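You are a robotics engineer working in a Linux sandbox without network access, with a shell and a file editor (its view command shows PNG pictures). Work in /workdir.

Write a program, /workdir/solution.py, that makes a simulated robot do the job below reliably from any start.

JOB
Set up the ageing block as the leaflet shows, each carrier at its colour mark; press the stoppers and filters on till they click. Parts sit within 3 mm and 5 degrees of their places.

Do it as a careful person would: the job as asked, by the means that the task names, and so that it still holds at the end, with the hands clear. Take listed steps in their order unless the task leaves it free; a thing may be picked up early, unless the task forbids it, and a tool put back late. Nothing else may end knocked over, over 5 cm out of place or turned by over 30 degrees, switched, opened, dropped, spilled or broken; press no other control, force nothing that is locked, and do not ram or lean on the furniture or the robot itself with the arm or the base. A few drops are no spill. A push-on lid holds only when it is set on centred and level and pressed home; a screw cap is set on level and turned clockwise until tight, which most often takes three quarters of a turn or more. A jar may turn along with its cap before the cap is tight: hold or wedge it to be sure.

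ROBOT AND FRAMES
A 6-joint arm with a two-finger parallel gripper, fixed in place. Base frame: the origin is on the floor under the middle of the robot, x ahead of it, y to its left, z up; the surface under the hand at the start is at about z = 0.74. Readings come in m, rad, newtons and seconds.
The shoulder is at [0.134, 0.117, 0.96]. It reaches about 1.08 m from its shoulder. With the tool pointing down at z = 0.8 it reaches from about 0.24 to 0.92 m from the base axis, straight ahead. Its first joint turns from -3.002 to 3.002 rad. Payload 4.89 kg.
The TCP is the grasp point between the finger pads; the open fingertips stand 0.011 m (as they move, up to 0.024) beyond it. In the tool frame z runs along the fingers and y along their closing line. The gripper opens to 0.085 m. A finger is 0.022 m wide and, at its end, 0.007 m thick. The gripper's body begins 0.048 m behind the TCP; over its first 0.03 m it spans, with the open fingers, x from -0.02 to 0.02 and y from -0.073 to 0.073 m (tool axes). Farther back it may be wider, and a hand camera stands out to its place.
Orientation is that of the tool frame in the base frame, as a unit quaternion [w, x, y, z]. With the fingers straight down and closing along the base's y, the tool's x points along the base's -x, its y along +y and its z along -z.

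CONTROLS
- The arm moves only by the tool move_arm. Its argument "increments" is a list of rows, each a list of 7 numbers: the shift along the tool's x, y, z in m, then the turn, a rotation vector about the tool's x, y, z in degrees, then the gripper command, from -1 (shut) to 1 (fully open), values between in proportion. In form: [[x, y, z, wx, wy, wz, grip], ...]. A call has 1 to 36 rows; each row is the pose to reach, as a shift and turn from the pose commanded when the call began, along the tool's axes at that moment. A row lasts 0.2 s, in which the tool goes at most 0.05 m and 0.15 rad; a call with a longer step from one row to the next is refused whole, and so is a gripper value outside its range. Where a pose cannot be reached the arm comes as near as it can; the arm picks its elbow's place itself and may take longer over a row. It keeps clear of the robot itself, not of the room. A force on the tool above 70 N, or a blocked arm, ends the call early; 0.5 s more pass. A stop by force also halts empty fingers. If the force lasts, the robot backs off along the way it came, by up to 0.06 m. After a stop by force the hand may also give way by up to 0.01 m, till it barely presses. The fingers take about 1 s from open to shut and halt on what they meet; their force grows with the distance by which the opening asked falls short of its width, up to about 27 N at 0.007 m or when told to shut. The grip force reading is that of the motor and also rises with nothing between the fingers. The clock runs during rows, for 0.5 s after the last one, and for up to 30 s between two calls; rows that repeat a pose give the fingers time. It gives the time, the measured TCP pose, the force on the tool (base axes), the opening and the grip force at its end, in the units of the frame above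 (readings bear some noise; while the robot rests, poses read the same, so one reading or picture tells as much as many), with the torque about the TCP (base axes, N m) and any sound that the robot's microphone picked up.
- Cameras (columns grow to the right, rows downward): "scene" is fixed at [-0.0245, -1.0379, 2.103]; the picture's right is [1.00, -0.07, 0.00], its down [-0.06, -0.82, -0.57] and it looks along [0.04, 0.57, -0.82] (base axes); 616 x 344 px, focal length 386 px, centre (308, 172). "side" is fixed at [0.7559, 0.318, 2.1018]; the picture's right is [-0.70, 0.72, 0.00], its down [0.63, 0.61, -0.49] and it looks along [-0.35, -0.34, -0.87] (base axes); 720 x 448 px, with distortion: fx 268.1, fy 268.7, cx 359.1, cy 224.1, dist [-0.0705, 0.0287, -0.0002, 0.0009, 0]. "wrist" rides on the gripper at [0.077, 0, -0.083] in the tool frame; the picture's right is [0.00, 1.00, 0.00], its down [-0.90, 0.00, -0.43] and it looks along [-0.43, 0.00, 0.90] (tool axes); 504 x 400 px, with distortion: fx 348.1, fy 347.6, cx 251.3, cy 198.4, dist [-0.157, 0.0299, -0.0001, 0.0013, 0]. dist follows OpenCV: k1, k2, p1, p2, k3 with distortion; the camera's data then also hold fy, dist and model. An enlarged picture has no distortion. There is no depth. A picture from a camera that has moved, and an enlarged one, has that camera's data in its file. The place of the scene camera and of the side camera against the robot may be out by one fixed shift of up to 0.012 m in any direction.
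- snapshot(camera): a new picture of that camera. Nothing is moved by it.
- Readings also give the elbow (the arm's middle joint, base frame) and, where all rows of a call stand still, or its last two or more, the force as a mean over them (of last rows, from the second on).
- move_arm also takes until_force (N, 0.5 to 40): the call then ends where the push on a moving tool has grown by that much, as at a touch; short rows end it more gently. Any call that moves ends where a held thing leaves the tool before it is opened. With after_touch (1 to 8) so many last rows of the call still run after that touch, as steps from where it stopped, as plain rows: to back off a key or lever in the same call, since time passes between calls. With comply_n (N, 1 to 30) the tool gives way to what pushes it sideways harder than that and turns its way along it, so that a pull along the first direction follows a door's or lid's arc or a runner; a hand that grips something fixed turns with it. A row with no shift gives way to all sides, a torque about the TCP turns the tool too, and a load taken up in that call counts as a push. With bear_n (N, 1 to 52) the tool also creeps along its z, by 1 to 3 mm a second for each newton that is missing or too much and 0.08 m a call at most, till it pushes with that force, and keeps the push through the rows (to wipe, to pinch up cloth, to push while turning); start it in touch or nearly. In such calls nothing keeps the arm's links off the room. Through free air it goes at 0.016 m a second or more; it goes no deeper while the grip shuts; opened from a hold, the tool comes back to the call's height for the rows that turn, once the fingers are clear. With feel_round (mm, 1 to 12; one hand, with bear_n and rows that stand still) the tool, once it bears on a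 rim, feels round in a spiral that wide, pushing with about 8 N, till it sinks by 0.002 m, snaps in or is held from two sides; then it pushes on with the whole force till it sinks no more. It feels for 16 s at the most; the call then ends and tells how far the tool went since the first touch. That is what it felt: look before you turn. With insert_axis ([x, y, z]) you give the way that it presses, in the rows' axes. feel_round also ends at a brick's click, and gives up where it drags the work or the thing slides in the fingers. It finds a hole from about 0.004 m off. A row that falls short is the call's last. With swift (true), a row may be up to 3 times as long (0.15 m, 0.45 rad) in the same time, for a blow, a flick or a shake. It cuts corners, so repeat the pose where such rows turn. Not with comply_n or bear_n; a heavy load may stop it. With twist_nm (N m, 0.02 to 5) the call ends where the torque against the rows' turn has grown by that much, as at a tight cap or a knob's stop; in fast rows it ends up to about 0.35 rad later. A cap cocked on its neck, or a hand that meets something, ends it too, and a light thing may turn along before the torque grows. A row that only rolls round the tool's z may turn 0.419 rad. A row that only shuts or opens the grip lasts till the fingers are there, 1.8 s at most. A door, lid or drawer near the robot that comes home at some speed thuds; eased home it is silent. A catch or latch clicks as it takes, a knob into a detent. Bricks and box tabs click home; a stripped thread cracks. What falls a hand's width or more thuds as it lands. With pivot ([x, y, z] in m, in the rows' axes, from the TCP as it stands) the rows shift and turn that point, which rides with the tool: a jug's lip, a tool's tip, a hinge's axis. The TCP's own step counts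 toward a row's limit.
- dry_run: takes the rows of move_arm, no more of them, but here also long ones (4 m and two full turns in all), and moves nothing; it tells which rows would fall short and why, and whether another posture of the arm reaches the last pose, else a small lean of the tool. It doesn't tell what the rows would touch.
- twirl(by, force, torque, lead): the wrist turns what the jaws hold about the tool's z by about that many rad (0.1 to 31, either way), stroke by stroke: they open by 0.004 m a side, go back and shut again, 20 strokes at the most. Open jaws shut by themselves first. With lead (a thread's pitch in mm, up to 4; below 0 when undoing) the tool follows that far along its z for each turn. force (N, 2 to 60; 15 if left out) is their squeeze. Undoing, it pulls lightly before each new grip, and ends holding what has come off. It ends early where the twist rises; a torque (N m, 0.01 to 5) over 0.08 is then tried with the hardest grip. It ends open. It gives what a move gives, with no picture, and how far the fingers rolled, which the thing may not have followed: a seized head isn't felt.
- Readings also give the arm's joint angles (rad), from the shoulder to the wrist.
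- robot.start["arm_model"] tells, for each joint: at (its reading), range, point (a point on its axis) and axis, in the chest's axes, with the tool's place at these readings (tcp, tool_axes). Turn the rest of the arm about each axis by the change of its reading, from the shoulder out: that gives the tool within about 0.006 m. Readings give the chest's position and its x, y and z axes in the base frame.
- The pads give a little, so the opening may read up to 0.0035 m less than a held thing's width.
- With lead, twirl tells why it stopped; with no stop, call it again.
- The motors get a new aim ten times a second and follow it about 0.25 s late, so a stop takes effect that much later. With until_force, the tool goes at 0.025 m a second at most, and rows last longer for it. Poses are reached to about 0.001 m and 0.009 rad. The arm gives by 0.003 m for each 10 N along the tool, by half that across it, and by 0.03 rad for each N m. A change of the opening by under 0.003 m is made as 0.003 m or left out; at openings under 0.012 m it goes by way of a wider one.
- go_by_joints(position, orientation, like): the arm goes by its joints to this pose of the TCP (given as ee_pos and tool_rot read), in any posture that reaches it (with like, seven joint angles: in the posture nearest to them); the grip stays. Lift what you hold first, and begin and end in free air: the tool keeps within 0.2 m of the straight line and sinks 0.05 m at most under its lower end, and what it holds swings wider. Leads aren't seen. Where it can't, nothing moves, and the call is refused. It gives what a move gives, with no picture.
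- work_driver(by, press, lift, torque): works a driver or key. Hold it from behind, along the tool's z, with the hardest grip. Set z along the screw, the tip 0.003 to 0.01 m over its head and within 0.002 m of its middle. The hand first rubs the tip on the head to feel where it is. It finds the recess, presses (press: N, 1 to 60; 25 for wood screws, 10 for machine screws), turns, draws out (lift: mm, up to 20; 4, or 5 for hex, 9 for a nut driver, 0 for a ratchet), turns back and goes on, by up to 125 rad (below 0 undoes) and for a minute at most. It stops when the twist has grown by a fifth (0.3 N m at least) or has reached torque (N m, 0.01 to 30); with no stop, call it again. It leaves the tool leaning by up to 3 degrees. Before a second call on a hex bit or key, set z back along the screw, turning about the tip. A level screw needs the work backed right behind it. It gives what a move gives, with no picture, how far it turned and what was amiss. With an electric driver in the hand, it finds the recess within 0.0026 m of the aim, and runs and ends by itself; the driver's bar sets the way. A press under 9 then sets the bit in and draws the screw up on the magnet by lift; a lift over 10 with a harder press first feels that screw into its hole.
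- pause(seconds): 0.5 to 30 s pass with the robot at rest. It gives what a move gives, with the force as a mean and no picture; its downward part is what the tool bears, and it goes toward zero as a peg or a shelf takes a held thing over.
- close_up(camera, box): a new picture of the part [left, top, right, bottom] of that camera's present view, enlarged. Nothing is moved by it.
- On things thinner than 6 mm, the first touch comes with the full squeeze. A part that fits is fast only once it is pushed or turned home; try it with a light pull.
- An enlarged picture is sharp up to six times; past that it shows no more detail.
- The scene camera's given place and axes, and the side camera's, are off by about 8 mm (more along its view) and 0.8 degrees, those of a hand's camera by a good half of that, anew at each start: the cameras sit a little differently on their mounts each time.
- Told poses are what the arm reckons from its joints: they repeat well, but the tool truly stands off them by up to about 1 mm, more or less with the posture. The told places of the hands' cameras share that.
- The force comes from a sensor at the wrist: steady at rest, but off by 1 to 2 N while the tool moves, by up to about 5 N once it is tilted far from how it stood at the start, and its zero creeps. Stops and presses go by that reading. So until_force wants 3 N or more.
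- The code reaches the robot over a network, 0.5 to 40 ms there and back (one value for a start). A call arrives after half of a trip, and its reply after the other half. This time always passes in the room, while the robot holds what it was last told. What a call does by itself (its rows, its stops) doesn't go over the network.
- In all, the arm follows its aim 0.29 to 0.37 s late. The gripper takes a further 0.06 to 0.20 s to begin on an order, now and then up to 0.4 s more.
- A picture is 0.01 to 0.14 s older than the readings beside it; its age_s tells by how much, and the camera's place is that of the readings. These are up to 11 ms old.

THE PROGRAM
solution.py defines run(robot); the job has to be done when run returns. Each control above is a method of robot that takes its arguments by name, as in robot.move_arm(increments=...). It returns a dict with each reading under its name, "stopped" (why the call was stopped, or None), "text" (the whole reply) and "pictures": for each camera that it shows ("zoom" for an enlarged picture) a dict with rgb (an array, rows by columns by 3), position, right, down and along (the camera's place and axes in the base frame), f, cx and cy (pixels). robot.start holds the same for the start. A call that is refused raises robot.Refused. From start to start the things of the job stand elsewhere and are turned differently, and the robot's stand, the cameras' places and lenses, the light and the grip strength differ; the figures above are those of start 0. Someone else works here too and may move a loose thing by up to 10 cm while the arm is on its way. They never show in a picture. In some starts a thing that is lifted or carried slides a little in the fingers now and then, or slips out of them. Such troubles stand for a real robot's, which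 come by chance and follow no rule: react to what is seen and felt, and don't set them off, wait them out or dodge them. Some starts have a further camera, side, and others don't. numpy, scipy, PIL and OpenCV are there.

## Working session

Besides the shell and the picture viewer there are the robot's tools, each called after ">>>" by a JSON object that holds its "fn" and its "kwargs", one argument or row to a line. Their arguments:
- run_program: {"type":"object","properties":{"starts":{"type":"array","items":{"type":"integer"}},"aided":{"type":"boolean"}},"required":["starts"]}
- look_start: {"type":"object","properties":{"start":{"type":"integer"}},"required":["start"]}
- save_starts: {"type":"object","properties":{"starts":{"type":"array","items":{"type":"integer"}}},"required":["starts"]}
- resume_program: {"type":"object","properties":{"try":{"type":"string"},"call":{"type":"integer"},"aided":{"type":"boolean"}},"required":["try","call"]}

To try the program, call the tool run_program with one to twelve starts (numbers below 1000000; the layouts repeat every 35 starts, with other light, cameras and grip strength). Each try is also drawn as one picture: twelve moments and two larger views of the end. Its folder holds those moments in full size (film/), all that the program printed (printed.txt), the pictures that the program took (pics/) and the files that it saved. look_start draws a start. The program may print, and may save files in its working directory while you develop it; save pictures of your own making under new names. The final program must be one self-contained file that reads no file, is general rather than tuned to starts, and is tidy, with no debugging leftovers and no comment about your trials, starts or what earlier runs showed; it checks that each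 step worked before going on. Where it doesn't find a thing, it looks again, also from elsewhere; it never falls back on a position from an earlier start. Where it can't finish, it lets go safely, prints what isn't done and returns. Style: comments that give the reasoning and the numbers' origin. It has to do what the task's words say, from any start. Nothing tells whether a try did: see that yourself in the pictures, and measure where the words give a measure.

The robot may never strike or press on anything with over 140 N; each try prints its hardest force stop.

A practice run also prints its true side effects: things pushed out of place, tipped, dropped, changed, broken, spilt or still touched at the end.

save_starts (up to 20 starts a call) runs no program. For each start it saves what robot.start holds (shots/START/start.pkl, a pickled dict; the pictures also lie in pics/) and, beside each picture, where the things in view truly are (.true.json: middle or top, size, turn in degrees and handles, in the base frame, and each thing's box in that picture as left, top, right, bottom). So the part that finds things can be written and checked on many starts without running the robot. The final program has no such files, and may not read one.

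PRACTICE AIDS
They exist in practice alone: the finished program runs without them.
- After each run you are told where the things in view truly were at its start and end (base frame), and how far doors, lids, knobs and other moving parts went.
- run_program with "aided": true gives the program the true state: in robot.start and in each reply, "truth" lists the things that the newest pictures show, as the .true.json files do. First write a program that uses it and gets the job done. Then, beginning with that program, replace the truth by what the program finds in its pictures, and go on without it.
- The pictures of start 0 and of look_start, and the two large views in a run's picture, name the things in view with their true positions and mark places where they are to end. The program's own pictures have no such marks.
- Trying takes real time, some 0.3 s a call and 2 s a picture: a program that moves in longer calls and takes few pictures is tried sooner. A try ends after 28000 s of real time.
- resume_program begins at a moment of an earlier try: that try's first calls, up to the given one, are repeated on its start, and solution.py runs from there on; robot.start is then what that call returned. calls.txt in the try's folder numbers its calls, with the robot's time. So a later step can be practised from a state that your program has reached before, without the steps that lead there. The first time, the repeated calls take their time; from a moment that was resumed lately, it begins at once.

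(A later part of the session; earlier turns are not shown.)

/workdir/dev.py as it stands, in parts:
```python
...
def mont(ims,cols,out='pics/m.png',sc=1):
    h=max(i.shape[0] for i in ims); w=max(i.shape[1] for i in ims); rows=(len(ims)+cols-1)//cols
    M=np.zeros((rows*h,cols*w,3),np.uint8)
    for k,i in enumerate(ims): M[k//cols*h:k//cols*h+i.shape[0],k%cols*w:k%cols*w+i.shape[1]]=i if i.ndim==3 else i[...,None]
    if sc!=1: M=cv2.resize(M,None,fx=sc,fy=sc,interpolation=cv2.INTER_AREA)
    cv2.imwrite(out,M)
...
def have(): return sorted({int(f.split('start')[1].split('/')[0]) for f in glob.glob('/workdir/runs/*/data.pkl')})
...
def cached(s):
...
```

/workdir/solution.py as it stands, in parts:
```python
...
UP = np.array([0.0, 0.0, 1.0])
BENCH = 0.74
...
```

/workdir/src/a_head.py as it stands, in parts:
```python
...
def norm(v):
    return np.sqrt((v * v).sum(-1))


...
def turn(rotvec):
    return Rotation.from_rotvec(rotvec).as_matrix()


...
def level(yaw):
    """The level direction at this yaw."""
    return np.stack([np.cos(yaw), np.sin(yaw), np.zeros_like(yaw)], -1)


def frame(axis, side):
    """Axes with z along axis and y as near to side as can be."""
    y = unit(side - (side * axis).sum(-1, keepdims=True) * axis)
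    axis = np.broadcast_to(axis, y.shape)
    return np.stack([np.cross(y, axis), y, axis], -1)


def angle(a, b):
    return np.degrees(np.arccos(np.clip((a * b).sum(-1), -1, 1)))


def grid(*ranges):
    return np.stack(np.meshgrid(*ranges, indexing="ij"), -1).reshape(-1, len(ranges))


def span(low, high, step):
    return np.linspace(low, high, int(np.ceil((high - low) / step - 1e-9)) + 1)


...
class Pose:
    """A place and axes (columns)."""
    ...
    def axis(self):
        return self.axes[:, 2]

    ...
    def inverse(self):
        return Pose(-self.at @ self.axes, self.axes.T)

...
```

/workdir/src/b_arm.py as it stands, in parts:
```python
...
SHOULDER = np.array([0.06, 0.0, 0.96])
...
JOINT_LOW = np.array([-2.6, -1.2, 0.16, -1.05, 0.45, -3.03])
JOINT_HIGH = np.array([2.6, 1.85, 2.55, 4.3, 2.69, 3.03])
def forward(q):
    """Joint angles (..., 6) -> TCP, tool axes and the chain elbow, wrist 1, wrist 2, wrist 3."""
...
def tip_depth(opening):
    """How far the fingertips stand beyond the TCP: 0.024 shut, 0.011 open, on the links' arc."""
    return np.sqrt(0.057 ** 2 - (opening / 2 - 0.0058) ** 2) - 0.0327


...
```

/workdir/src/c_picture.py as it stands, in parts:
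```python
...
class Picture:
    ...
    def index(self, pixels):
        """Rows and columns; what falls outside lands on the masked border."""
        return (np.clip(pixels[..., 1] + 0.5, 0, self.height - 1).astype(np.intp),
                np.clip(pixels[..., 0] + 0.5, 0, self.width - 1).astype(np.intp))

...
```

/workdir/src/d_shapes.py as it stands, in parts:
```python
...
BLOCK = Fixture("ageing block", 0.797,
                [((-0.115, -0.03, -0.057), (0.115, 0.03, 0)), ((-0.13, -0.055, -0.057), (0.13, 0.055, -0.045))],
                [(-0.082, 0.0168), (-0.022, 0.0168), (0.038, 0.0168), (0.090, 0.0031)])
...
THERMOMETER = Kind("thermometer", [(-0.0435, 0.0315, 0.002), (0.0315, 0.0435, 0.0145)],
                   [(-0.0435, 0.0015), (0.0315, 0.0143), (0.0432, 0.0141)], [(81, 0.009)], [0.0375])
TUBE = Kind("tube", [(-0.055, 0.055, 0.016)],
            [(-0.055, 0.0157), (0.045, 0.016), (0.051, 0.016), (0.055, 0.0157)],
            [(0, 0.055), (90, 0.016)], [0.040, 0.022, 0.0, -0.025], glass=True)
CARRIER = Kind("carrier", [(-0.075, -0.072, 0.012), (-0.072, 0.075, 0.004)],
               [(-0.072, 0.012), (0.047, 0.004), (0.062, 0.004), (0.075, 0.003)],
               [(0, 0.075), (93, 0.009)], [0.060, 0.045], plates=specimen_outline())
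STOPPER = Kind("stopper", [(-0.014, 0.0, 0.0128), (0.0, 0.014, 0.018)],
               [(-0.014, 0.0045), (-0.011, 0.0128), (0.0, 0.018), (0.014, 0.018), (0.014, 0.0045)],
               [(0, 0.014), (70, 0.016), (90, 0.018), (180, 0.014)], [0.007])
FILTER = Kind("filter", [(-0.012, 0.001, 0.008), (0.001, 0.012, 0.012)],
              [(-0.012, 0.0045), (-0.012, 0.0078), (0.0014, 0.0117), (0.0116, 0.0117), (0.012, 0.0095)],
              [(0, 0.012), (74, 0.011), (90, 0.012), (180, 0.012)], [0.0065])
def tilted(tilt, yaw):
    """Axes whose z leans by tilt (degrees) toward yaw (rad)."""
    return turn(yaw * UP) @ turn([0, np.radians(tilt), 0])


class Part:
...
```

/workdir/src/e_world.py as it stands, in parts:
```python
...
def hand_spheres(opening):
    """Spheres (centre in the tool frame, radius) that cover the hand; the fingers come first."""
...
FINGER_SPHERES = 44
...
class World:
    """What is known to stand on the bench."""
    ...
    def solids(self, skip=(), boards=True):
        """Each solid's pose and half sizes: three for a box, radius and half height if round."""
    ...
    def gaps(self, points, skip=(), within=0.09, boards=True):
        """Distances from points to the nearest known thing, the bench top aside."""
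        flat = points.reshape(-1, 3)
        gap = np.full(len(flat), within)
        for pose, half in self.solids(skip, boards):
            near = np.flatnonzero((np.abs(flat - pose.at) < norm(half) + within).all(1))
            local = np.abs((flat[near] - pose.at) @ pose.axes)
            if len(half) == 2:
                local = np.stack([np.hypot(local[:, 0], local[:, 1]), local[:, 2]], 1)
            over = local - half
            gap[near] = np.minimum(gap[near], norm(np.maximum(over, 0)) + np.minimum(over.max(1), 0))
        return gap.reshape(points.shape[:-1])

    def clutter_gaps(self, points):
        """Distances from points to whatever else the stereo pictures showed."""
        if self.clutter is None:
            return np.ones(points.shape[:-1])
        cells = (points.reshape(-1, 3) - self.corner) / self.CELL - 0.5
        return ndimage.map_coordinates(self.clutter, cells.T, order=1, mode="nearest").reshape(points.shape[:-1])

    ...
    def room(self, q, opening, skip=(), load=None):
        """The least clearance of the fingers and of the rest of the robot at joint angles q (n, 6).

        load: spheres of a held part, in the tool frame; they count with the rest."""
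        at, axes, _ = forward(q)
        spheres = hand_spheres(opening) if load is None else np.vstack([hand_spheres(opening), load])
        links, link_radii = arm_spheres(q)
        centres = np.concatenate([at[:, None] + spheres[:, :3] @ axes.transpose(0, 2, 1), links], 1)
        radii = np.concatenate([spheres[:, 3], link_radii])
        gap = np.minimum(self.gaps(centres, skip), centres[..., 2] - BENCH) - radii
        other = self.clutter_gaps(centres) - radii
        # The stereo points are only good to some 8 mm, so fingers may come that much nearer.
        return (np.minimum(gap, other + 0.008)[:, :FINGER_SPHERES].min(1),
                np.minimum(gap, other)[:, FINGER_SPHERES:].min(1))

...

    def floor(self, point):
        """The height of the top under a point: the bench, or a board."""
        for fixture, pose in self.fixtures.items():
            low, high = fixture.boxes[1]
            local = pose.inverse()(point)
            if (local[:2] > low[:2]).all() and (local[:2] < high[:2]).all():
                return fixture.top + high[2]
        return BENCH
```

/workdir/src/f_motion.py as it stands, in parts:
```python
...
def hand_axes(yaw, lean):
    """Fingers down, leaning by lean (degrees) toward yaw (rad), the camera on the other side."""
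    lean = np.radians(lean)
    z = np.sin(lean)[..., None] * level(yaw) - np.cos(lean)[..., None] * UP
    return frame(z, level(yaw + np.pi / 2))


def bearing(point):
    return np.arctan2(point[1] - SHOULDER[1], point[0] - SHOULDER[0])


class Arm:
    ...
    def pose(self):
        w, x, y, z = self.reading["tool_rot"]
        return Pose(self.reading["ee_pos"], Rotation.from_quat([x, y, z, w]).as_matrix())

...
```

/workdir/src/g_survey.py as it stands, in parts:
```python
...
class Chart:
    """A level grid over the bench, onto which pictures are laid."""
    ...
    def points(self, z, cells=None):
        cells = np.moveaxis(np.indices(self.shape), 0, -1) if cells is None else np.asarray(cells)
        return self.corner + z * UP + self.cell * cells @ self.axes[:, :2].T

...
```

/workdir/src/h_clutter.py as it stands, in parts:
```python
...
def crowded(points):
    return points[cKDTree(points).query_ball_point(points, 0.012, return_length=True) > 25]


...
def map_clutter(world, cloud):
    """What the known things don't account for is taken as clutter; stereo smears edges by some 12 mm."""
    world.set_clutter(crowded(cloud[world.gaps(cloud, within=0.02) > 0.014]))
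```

View /workdir/pics/m.png

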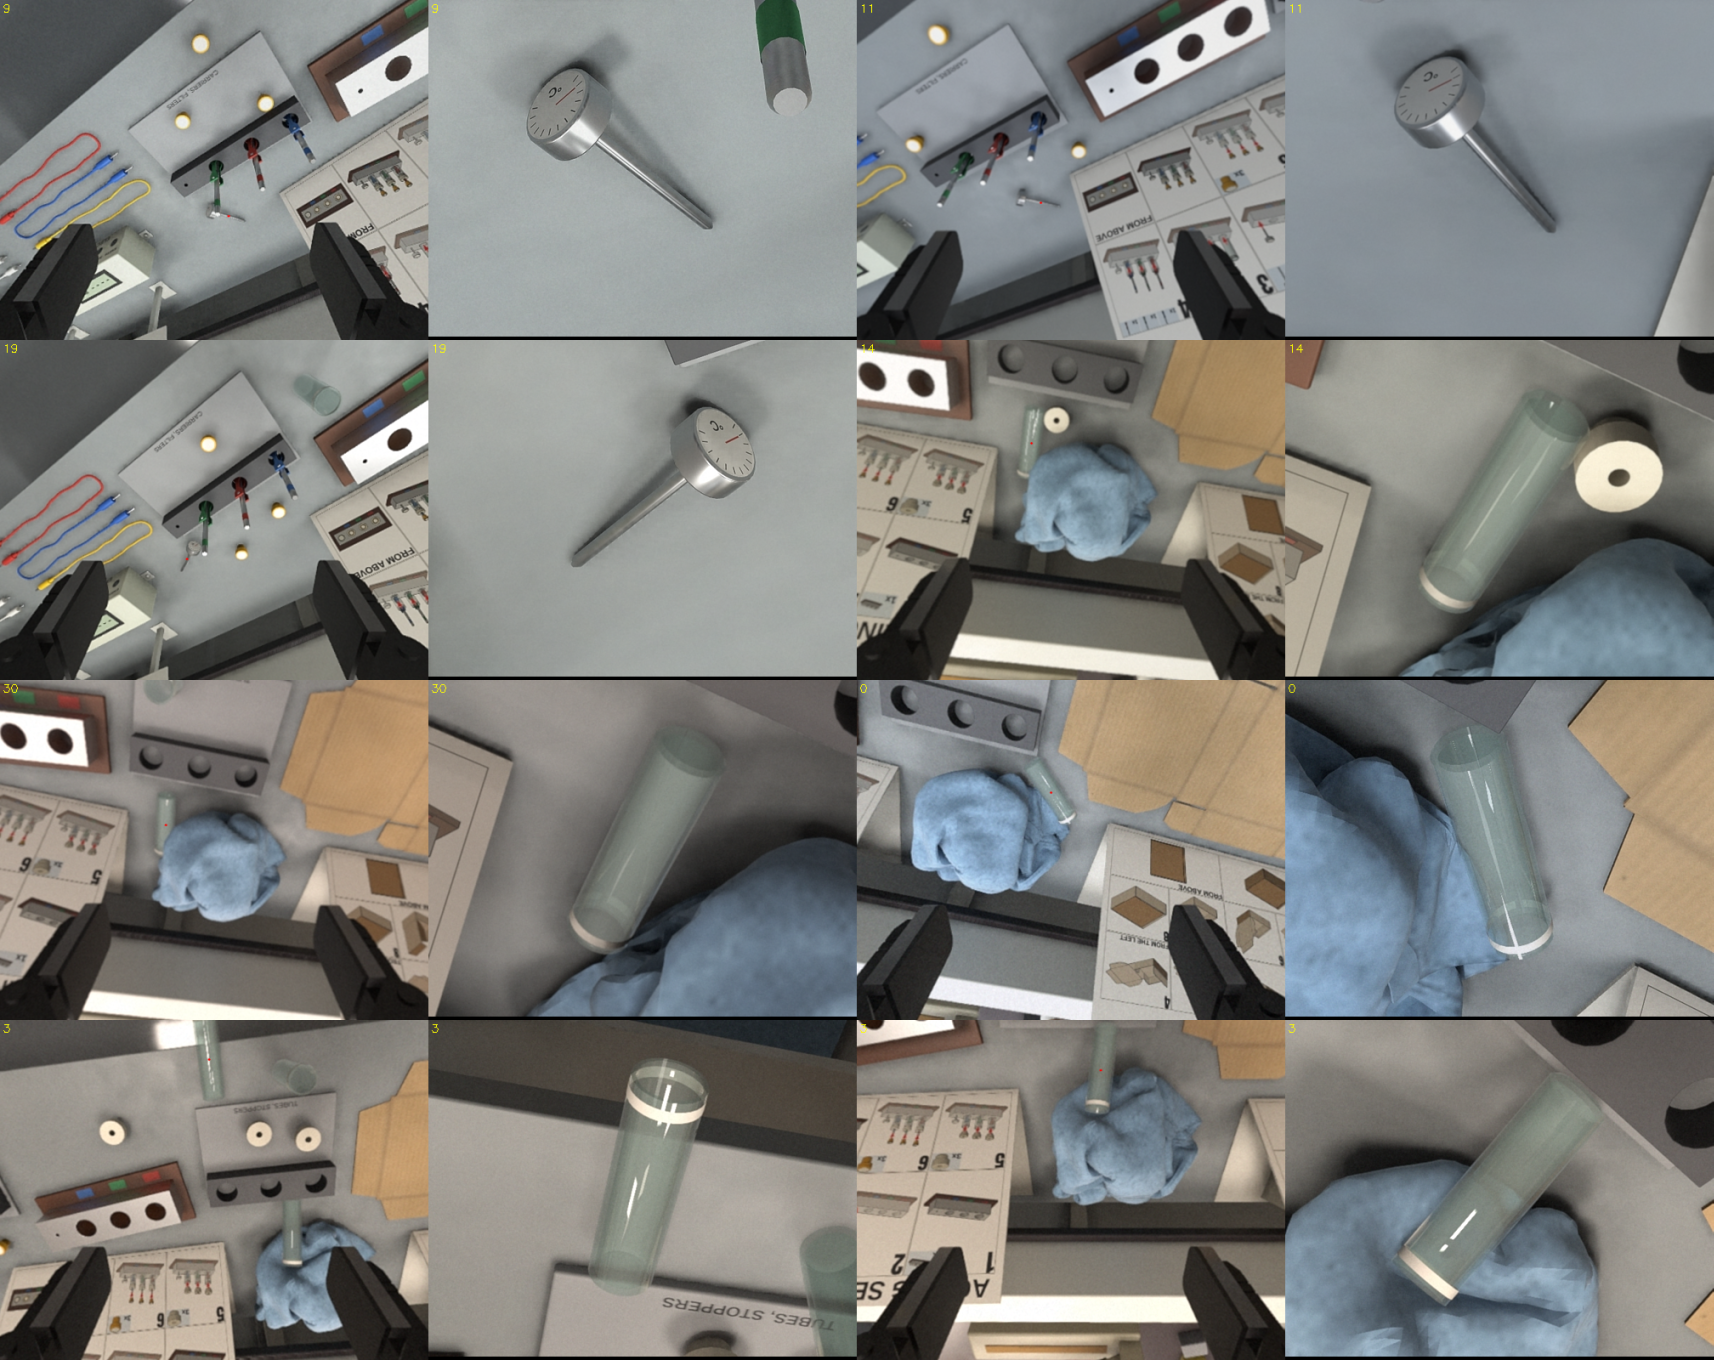

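```bash
cd /workdir && cat > t.py <<'E'
from dev import *
for s in (9,11,19,25,31,12):
    w,c=cached(s); map_clutter(w,c)
    p=[p for p in w.parts if p.kind is THERMOMETER][0]
    print(s,'axis dir',round((np.degrees(np.arctan2(p.pose.axis[1],p.pose.axis[0])-bearing(p.pose.at))+90)%180-90))
    for h,wd in ((.0375,.03),(.012,.004),(-.005,.004)):
      d=p.pose([0,0,h]); out=[]
      for off in span(-60,60,10):
        t=np.arange(0,66.,1.5); best=(-1,0)
        for flip in (0,1):
            ax=hand_axes(np.full(len(t),bearing(d)+np.radians(off)),t)@turn(flip*np.pi*UP); at=d*(1,1,0)+[0,0,.7425]-0.024*ax[...,2]+0.011*np.sin(np.radians(t))[:,None]*UP
            q,f=inverse(at,ax); f&=inverse(at+.05*UP,ax)[1]
            if f.any():
                r=w.room(q[f],wd+.014,(p,))[1]; best=max(best,(r.max(),t[f][r.argmax()]))
        out.append(f"{off:.0f}:{best[0]*1000:.0f}@{best[1]:.0f}" if best[0]>-1 else '')
      print('  ',h,' '.join(out))
E
python3 t.py; cat o1 | tail -7
```

```text
9 axis dir 60
   0.0375    -30:-14@40 -20:-14@34 -10:-22@32 0:-23@32 10:-12@32 20:2@39 30:18@38 40:5@45  
   0.012    -30:-35@58 -20:-8@40 -10:-9@36 0:-19@34 10:-23@36 20:-10@38 30:8@44   
   -0.005     -20:-19@45 -10:-12@40 0:-18@39 10:-28@39 20:-20@54 30:-3@50   
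11 axis dir 70
   0.0375  -50:-9@48 -40:4@48 -30:15@44 -20:14@22 -10:15@21 0:17@21 10:23@21 20:26@21 30:11@24 40:-2@27 50:-17@33 60:-12@52
   0.012  -50:-22@54 -40:-2@46 -30:10@45 -20:11@42 -10:13@22 0:11@22 10:12@22 20:16@24 30:23@26 40:9@30 50:-17@38 
   -0.005   -40:-8@44 -30:4@45 -20:16@44 -10:6@24 0:9@24 10:7@24 20:8@26 30:15@30 40:12@32 50:-17@40 
19 axis dir -13
   0.0375   -40:-32@62 -30:-15@39 -20:-23@30 -10:-20@28 0:-9@27 10:3@27 20:16@28 30:27@32 40:23@38  
   0.012    -30:-28@51 -20:-27@40 -10:-26@38 0:-7@36 10:10@36 20:16@39 30:9@44   
   -0.005     -20:-29@58 -10:-36@62 0:-10@42 10:8@44 20:-0@48    
25 axis dir -83
   0.0375    -30:-35@40 -20:-27@54 -10:-19@30 0:-9@28 10:-16@57 20:-10@36 30:-9@34 40:15@57  
   0.012    -30:-27@45 -20:-29@33 -10:-16@32 0:-20@33 10:-11@44 20:-2@32 30:3@56 40:25@52  
   -0.005    -30:-30@50 -20:-29@40 -10:-21@34 0:-19@34 10:-5@36 20:-9@33 30:15@54 40:27@48  
31 axis dir -43
   0.0375   -40:-20@45 -30:-28@34 -20:-10@30 -10:-11@28 0:-14@28 10:-14@28 20:-10@30 30:-7@57 40:11@56  
   0.012  -50:-28@46 -40:-9@32 -30:-2@27 -20:9@24 -10:9@22 0:9@22 10:9@22 20:5@24 30:5@27 40:8@57 50:21@57 
   -0.005  -50:-18@34 -40:1@27 -30:12@22 -20:17@21 -10:20@20 0:19@20 10:20@20 20:16@21 30:15@22 40:15@26 50:18@57 60:24@56
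12 axis dir -63
   0.0375    -30:-29@52 -20:-15@40 -10:-8@38 0:24@36 10:30@36 20:32@39 30:34@44   
   0.012    -30:-29@40 -20:-3@36 -10:4@32 0:18@36 10:29@32 20:31@33 30:33@38 40:28@46  
   -0.005   -40:-26@50 -30:-20@36 -20:2@32 -10:4@30 0:16@28 10:28@32 20:29@32 30:30@34 40:29@40  
9 thFAIL(t81 r1.11) tu0.0 tu0.0 tu0.0 ca0.1 ca0.0 ca0.0 st0.9 st1.8 st1.0 fi0.0 fi0.0 fi0.1 17
11 thFAIL(t80 r1.07) tu0.0 tu0.0 tu0.0 ca0.1 ca0.0 ca0.0 st0.9 st1.4 st1.3 fi0.1 fi0.0 fi0.0 22
13 th5.1(t76 l-60.0 p16 r0.64) tu1.7 tu2.0 tu0.0 ca1.9 ca2.2 ca0.1 st2.8(t0 l-30.0 p30 r0.72) st3.2(t0 l-30.0 p30 r0.75) st0.9 fi1.8 fi2.2 fi0.2 37
15 th6.7(RE t81 l-82.5 p1 r0.87) tu0.0 tu0.0 tu0.0 ca0.1 ca0.0 ca0.0 st0.9 st0.9 st0.9 fi0.8 fi0.1 fi0.0 23
17 th4.2(t80 l-45.0 p35 r0.77) tu0.0 tu0.0 tu0.0 ca0.4 ca0.1 ca0.0 st0.9 st2.2 st0.9 fi0.0 fi0.4 fi0.2 5
19 thFAIL(t80 r1.12) tu0.0 tu0.0 tu5.3(RE t90 l60.0 p30 r0.63) ca0.1 ca0.0 ca0.0 st0.9 st0.9 st0.9 fi0.0 fi3.6(t1 l-37.5 p37 r1.10) fi0.4 55
21 th2.9(t81 l-30.0 p51 r0.69) tu0.0 tu0.0 tu0.0 ca0.1 ca0.0 ca0.0 st0.9 st0.9 st0.9 fi0.0 fiFAIL(t180 r0.94) fi0.8 34
```

```bash
cd /workdir && cat > src/i_grips.py <<'E'


# ---------------------------------------------------------------- how to take a part

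class Grip:
    """One way to hold a part: its pose in the tool frame (hold), the width between the pads,
    and how far the tool leans from the part's axis (None if it is held by its end faces)."""

    def __init__(self, hold, width, cost, lean=None):
        self.hold, self.width, self.cost, self.lean = hold, width, cost, lean
        # Leaning the camera's way, a part hides its own lower end and the place it is to go.
        self.seating_cost = np.inf if lean is None else cost + (lean / 40) ** 2 + max(lean - 15, 0) / 10


def side_grips(kind, handle):
    """Grips across the part, the tool leaning to its axis by any angle."""
    low, high, radius = next(solid for solid in kind.solids if solid[0] < handle < solid[1])
    tip, line = tip_depth(2 * radius), span(low, high, 0.0005) - handle
    short = high - low < 0.02
    for lean, x, back in grid(span(-150, 150, 7.5), (-0.008, -0.004, 0.0, 0.004, 0.008) if short else (0.0,),
                              (0.001, 0.0035, 0.006, 0.009, 0.013)):
        axis = np.array([np.sin(np.radians(lean)), 0, -np.cos(np.radians(lean))])
        anchor = np.array([x, 0, tip - back])
        # The pads touch along a line; the longer it is, the less the part can swing.
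        touch = anchor + line[:, None] * axis
        length = 0.0005 * ((np.abs(touch[:, 0]) < 0.010) & (touch[:, 2] < tip) & (touch[:, 2] > tip - 0.035)).sum()
        if length > 0.006:
            cost = 4 * max(1 - length / min(high - low, 0.020), 0) + 100 * abs(x) + 10 * (kind.handles[0] - handle)
            yield Grip(Pose(anchor - handle * axis, frame(axis, np.array([0, 1.0, 0]))), 2 * radius, cost, lean)


def face_grips(kind):
    """Grips on the end faces of a short part, or of the dial beside its stem."""
    low, high, backs = (-kind.half, kind.half, (0.004, 0.008)) if kind.half < 0.02 else (*kind.solids[-1, :2], (-0.004,))
    for sign, back in grid((-1, 1), backs):
        axis = np.array([0, sign, 0.0])
        at = (tip_depth(high - low) - back) * UP - (low + high) / 2 * axis
        yield Grip(Pose(at, frame(axis, np.array([1.0, 0, 0]))), high - low, 1.5)


@functools.cache
def grips(kind):
    """The grips in which only the pads meet the part."""
    ways = [grip for handle in kind.handles for grip in side_grips(kind, handle)]
    if kind not in (TUBE, CARRIER):
        ways += face_grips(kind)
    alone, fitting = World(), []
    for grip in ways:
        alone.parts = [Part(kind, grip.hold)]
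        spheres = hand_spheres(grip.width)
        gap = alone.gaps(spheres[:, :3]) - spheres[:, 3]
        if gap[:FINGER_SPHERES].min() > -0.0005 and gap[FINGER_SPHERES:].min() > 0.006:
            fitting.append(grip)
    return fitting


SPINS = np.radians(np.arange(0, 360, 7.5))
# How far each finger stands off a part before it shuts and after it opens.
GAPE = 0.007


def crowding(fingers, rest):
    """The cost of little room. Fingers are placed to about 1 mm; the rest is roughly modelled."""
    return np.where((fingers < 0.0012) | (rest < 0.005), np.inf,
                    3 * np.maximum(1 - fingers / 0.007, 0) ** 2 + 4 * np.maximum(1 - rest / 0.025, 0) ** 2)


class Options:
    """The tool's poses for a part at one pose, by grip and by spin about the part's axis.

    The hand must also fit when raised by rise. Costs start as lower bounds from the arm's reach
    and the bench alone; weigh() adds the other things for the grips that matter."""

    def __init__(self, world, part, pose, rise, skip=()):
        if part.kind is not CARRIER and abs(pose.axis[2]) < 0.99:
            # A round part may be taken as turned so that at spin 0 the fingers close level.
            pose = Pose(pose.at, frame(pose.axis, np.cross(UP, pose.axis)))
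        self.world, self.pose, self.skip, self.grips = world, pose, (part, *skip), grips(part.kind)
        backs = [grip.hold.inverse() for grip in self.grips]
        spun = pose.axes @ turn(np.outer(SPINS, UP))
        self.at = pose.at + np.einsum("sij,gj->gsi", spun, [back.at for back in backs])
        self.axes = spun @ np.array([back.axes for back in backs])[:, None]
        tilt = angle(self.axes[..., 2], -UP)
        self.q, fits = inverse(self.at, self.axes)
        self.above, fits_above = inverse(self.at + rise * UP, self.axes)
        slack = np.minimum(self.q - JOINT_LOW, JOINT_HIGH - self.q).min(-1)
        self.ease = np.where(fits & fits_above & (tilt < 66), np.maximum(1 - slack / 0.2, 0)
                             + (tilt / 45) ** 2 + 0.1 * np.abs(self.q[..., 5]), np.inf)
        self.cost, self.weighed = self.ease.copy(), np.zeros(len(backs), bool)
        for g, grip in enumerate(self.grips):
            spheres = hand_spheres(grip.width)
            height = self.at[g, :, 2:] + self.axes[g, :, 2] @ spheres[:, :3].T - spheres[:, 3] - BENCH
            self.cost[g] += crowding(height[:, :FINGER_SPHERES].min(1), height[:, FINGER_SPHERES:].min(1))

    def weigh(self, g):
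        spins = np.flatnonzero(np.isfinite(self.cost[g]))
        if len(spins) and not self.weighed[g]:
            q, above, width = self.q[g, spins], self.above[g, spins], self.grips[g].width
            way = np.vstack([q + share * (above - q) for share in (0, 0.4, 1)])
            fingers, rest = (room.reshape(3, -1).min(0) for room in self.world.room(way, width + 2 * GAPE, self.skip))
            fingers = np.minimum(fingers, self.world.room(q, width, self.skip)[0])
            self.cost[g, spins] = self.ease[g, spins] + crowding(fingers, rest)
        self.weighed[g] = True

    def tool(self, g, spin):
        return Pose(self.at[g, spin], self.axes[g, spin])


class Plan:
    """Where the tool takes a part (pick) and where it lets go (drop), the part then being at goal."""

    def __init__(self, cost, grip=None, pick=None, drop=None, goal=None, seating=False):
        self.cost, self.grip, self.pick, self.drop, self.goal, self.seating = cost, grip, pick, drop, goal, seating


def plan_move(start, goal, seating, limit=np.inf, keyed=False):
    """The cheapest pair of options with one grip. A keyed part may only end half a turn on."""
    own = np.array([grip.seating_cost if seating else grip.cost for grip in start.grips])
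    bound, best = own + start.cost.min(1) + goal.cost.min(1), Plan(limit)
    barred = np.where(keyed & (np.abs(np.sin(SPINS[:, None] - SPINS)) > 0.01), np.inf, 0)
    for g in np.argsort(bound):
        if bound[g] >= best.cost:
            break
        start.weigh(g)
        if own[g] + start.cost[g].min() + goal.cost[g].min() < best.cost:
            goal.weigh(g)
            total = own[g] + start.cost[g][:, None] + goal.cost[g] + barred
            i, j = np.unravel_index(total.argmin(), total.shape)
            if total[i, j] < best.cost:
                best = Plan(total[i, j], start.grips[g], start.tool(g, i), goal.tool(g, j), goal.pose, seating)
    return best


def free_spots(world, part, away_from=None):
    """The roomiest level places among the fixtures, where there is sure to be bench."""
    corners = np.vstack([pose(grid(*fixture.boxes[1].T[:2], (0,))) for fixture, pose in world.fixtures.items()])[:, :2]
    hull = cv2.convexHull(corners.astype(np.float32))
    spots = np.array([(x, y, BENCH) for x, y in grid(*[span(a, b, 0.015) for a, b in zip(corners.min(0), corners.max(0))])
                      if cv2.pointPolygonTest(hull, (x, y), True) > 0.025])
    spots[:, 2] = world.floor(spots)
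    ring = min(part.kind.half + 0.005, 0.04) * level(np.radians(np.arange(0, 360, 30)))
    spots = spots[(world.floor(spots[:, None] + ring) == spots[:, 2:]).all(1)]
    over = spots + 0.03 * UP
    room = np.minimum(world.gaps(over, (part,), boards=False), world.clutter_gaps(over))
    merit = room - 0.3 * np.maximum(np.abs(norm(spots[:, :2] - SHOULDER[:2]) - 0.62) - 0.1, 0)
    if away_from is not None:
        merit -= np.maximum(0.3 - norm(spots - away_from), 0)
    chosen = []
    for k in np.argsort(-merit):
        if room[k] > min(part.kind.half, 0.055) + 0.012 and all(norm(spots[k] - spot) > 0.06 for spot in chosen):
            chosen.append(spots[k])
    return chosen[:3]


def halts(part, spots):
    """Poses in which a part may be set down; a lying one with its top end about toward the robot."""
    for spot in spots:
        for tilt, height in part.kind.rests:
            for off in (0,) if tilt == 0 else (140, -140, 105, -105) if tilt <= 100 else ():
                yield Pose(spot + height * UP, tilted(tilt, bearing(spot) + np.radians(off)))


def plan_seating(world, part, seat, depth, skip=()):
    """Straight to the seat if that goes well enough; else to a free spot, to be taken anew."""
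    start, end = Options(world, part, part.pose, 0.05, skip), Options(world, part, seat, depth + 0.02)
    keyed = part.kind is CARRIER
    best = plan_move(start, end, True, keyed=keyed)
    # A halt on the way is worth about as much as a grip that leans by 60 degrees.
    detour = 3.5
    for halt in halts(part, free_spots(world, part)) if best.cost > detour + 2 else ():
        between = Options(world, part, halt, 0.05)
        first = plan_move(start, between, False, 2 * (best.cost - detour))
        if first.grip:
            then = plan_move(between, end, True, best.cost - detour - first.cost / 2, keyed)
            if then.grip:
                first.cost = detour + first.cost / 2 + then.cost
                best = first
    return best
E
python3 - <<'E'
p='/workdir/src/e_world.py'; s=open(p).read()
s=s[:s.index('    def floor(self')]+'''    def floor(self, points):
        """The height of the top under each point: the bench, a board or the block's base."""
        height = np.full(np.shape(points)[:-1], BENCH)
        for fixture, pose in self.fixtures.items():
            low, high = fixture.boxes[1]
            local = pose.inverse()(points)[..., :2]
            height = np.where(((local > low[:2]) & (local < high[:2])).all(-1), fixture.top + high[2], height)
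        return height
'''
s=s.replace('''        for pose, half in self.solids(skip, boards):
            near =''','''        low, high = flat.min(0, initial=9) - within, flat.max(0, initial=-9) + within
        for pose, half in self.solids(skip, boards):
            if (pose.at + norm(half) < low).any() or (pose.at - norm(half) > high).any():
                continue
            near =''')
s=s.replace("gap = np.minimum(self.gaps(centres, skip), centres[..., 2] - BENCH) - radii","gap = np.minimum(self.gaps(centres, skip, within=0.08), centres[..., 2] - BENCH) - radii")
open(p,'w').write(s)
p='/workdir/src/d_shapes.py'; s=open(p).read()
s=s.replace("[0.040, 0.022, 0.0, -0.025]","[0.040, 0.022, 0.0, -0.022, -0.040]").replace("[(81, 0.009)], [0.0375])","[(81, 0.009)], [0.0375, 0.012])")
open(p,'w').write(s)
E
cat > t.py <<'E'
from dev import *
SE={THERMOMETER:(0.0,.04),TUBE:(0.010,.045),CARRIER:(0.033,.107),STOPPER:(0.065,.057),FILTER:(0.107,.013)}
for s in have()[int(sys.argv[1])::2]:
    w,c=cached(s); map_clutter(w,c); B=w.fixtures[BLOCK]; out=[]; t0=time.time()
    for kind in (THERMOMETER,TUBE,CARRIER,STOPPER,FILTER):
        for k,part in enumerate([p for p in w.parts if p.kind is kind]):
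            x=.09 if kind is THERMOMETER else -.082+.06*k
            seat=Pose(B([x,0,SE[kind][0]]),B.axes)
            pl=plan_seating(w,part,seat,SE[kind][1])
            if pl.grip is None: out.append(f"{kind.name[:2]}FAIL(t{angle(part.pose.axis,UP):.0f} r{norm(part.pose.at[:2]):.2f})")
            elif pl.cost>4 or not pl.seating: out.append(f"{kind.name[:2]}{pl.cost:.1f}({'' if pl.seating else 'RE '}t{angle(part.pose.axis,UP):.0f} l{pl.grip.lean} w{pl.grip.width*1000:.0f} p{angle(pl.pick.axis,-UP):.0f} r{norm(part.pose.at[:2]):.2f})")
            part.pose=seat
    print(s,' '.join(out),round(time.time()-t0),flush=True)
E
export OMP_NUM_THREADS=1 OPENBLAS_NUM_THREADS=1; (timeout 550 python3 t.py 0 > o0 2>&1 & timeout 550 python3 t.py 1 > o1 2>&1; wait); cat o0 o1
```

```text
0 tu7.0(RE t91 l-90.0 w32 p15 r0.90) 8
2  6
4  6
6  10
8 th4.4(t79 l-60.0 w29 p20 r0.82) st4.5(t90 l-37.5 w36 p52 r0.56) 4
10 th4.3(t81 l-30.0 w29 p51 r0.85) st6.4(RE t68 l-82.5 w36 p16 r0.83) 7
12 th7.9(RE t80 lNone w12 p39 r1.09) 7
14 th4.2(t81 l-52.5 w29 p30 r0.95) tuFAIL(t91 r0.89) 6
16 th4.9(t81 l-60.0 w29 p22 r0.85) 5
18 th4.2(t81 l-30.0 w29 p51 r0.91) st5.6(t70 l-52.5 w36 p19 r0.88) 7
20 th4.0(t75 l-52.5 w29 p23 r0.76) 5
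22 th6.7(RE t81 l-97.5 w29 p22 r1.03) 7
24 th6.8(RE t79 l-90.0 w29 p18 r1.01) 5
26  6
28 fi4.3(t1 l-37.5 w24 p37 r1.10) 5
30 th6.4(RE t79 l-82.5 w29 p4 r0.83) tuFAIL(t91 r0.96) 7
32 th5.3(t81 l-52.5 w29 p32 r0.98) 6
34 th6.6(RE t87 l-82.5 w29 p5 r0.87) fi6.7(RE t92 l-97.5 w24 p16 r1.01) 10
1 th6.5(RE t81 l90.0 w29 p12 r0.71) 9
3 tu5.9(RE t90 l60.0 w32 p30 r0.52) tu4.9(RE t57 l-60.0 w32 p13 r0.80) 9
5 th6.4(RE t80 l-82.5 w29 p8 r0.98) fi11.7(RE t180 l-120.0 w24 p60 r0.74) 12
7 tu9.4(RE t91 l-105.0 w32 p16 r0.89) tu8.6(RE t91 l-90.0 w32 p15 r0.82) 8
9 thFAIL(t81 r1.11) 6
11 th7.7(RE t80 l-75.0 w29 p22 r1.07) 6
13 th5.2(t76 l-60.0 w29 p16 r0.64) 26
15 th6.6(RE t81 l-82.5 w29 p1 r0.87) 6
17  5
19 thFAIL(t80 r1.12) tu5.5(t90 l-37.5 w32 p53 r0.63) 6
21 fiFAIL(t180 r0.94) 7
23 th6.4(RE t81 l-82.5 w29 p2 r0.52) 9
25 thFAIL(t81 r1.09) st4.5(t68 l-30.0 w36 p41 r0.89) 6
27 th6.3(t82 l-60.0 w29 p26 r0.81) 6
29  6
31 th8.7(RE t80 l-97.5 w4 p23 r1.06) 8
33  6
```

```bash
cd /workdir && cat > t.py <<'E'
from dev import *
ims=[]
for s in (14,30,7):
    w,c=cached(s); map_clutter(w,c)
    for p in [p for p in w.parts if p.kind is TUBE and abs(p.pose.axis[2])<.5]:
        o=Options(w,p,p.pose,.05); res=[]
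        for g,grip in enumerate(o.grips):
            for sp in np.flatnonzero(np.isfinite(o.cost[g])):
                if angle(o.axes[g,sp][:,1],UP)<65 or angle(o.axes[g,sp][:,1],UP)>115: continue
                q=o.q[g,sp][None]; at,ax,_=forward(q); S=hand_spheres(grip.width+.014); P=at[0]+S[:,:3]@ax[0].T
                k=w.gaps(P,(p,))-S[:,3]; cl=w.clutter_gaps(P)-S[:,3]
                res.append((min(k[:44].min(),k[44:].min()-.004,cl[:44].min()+.008,cl[44:].min()-.004),k[:44].min(),k[44:].min(),cl[:44].min(),cl[44:].min(),cl[44:].argmin(),grip.lean,(grip.hold.inverse()([0,0,.015]))[2],sp))
        res.sort(reverse=True); print(s); print(np.array(res[:3]))
        cl=crowded(c[w.gaps(c,within=.02)>.014]); near=cl[norm(cl[:,:2]-p.pose.at[:2])<.2]
        ch=Chart(p.pose.at,bearing(p.pose.at),(.3,.3),.0006); P=ch.points(0)
        H=np.zeros(ch.shape)
        for z in np.arange(.744,1.05,.008): H[w.clutter_gaps(P[::1,::1]+z*UP)<0]=z-.74
        im=cv2.applyColorMap((H/.3*255).clip(0,255).astype(np.uint8),cv2.COLORMAP_TURBO); im[w.gaps(P+.756*UP,within=.01)<0]=255
        ims.append(np.ascontiguousarray(im[::-1,::-1]))
mont(ims,4,sc=.8)
E
python3 t.py
```

```text
14
[[ -0.0002  -0.0002   0.047   -0.0073   0.0155  10.     -90.      -0.022    3.    ]
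 [ -0.0014  -0.0014   0.047   -0.0064   0.0054   8.      97.5     -0.023   27.    ]
 [ -0.0014  -0.0014   0.047   -0.0064   0.0278  12.     -97.5     -0.023    3.    ]]
30
[[   0.0044    0.0085    0.0244   -0.0036    0.0398    0.      127.5      -0.0445   24.    ]
 [   0.0042    0.005     0.0246   -0.0038    0.0316    8.      127.5      -0.0445   23.    ]
 [   0.004     0.016     0.0083   -0.004     0.0368    0.     -120.       -0.0437    1.    ]]
7
[[   0.0048    0.0074    0.0271   -0.0032    0.0378    0.      135.       -0.0272   25.    ]
 [   0.0044    0.0044    0.047    -0.0021    0.0265   10.     -105.       -0.0419    1.    ]
 [   0.0043    0.0043    0.0295   -0.0037    0.0306   10.     -112.5      -0.0419    2.    ]]
7
[[  0.0245   0.0245   0.04     0.0316   0.0298   8.     105.      -0.0419  27.    ]
 [  0.0233   0.0233   0.0399   0.0306   0.0275   8.     105.      -0.0413  27.    ]
 [  0.0215   0.0215   0.0268   0.0161   0.0456  12.     120.      -0.0257  27.    ]]
```

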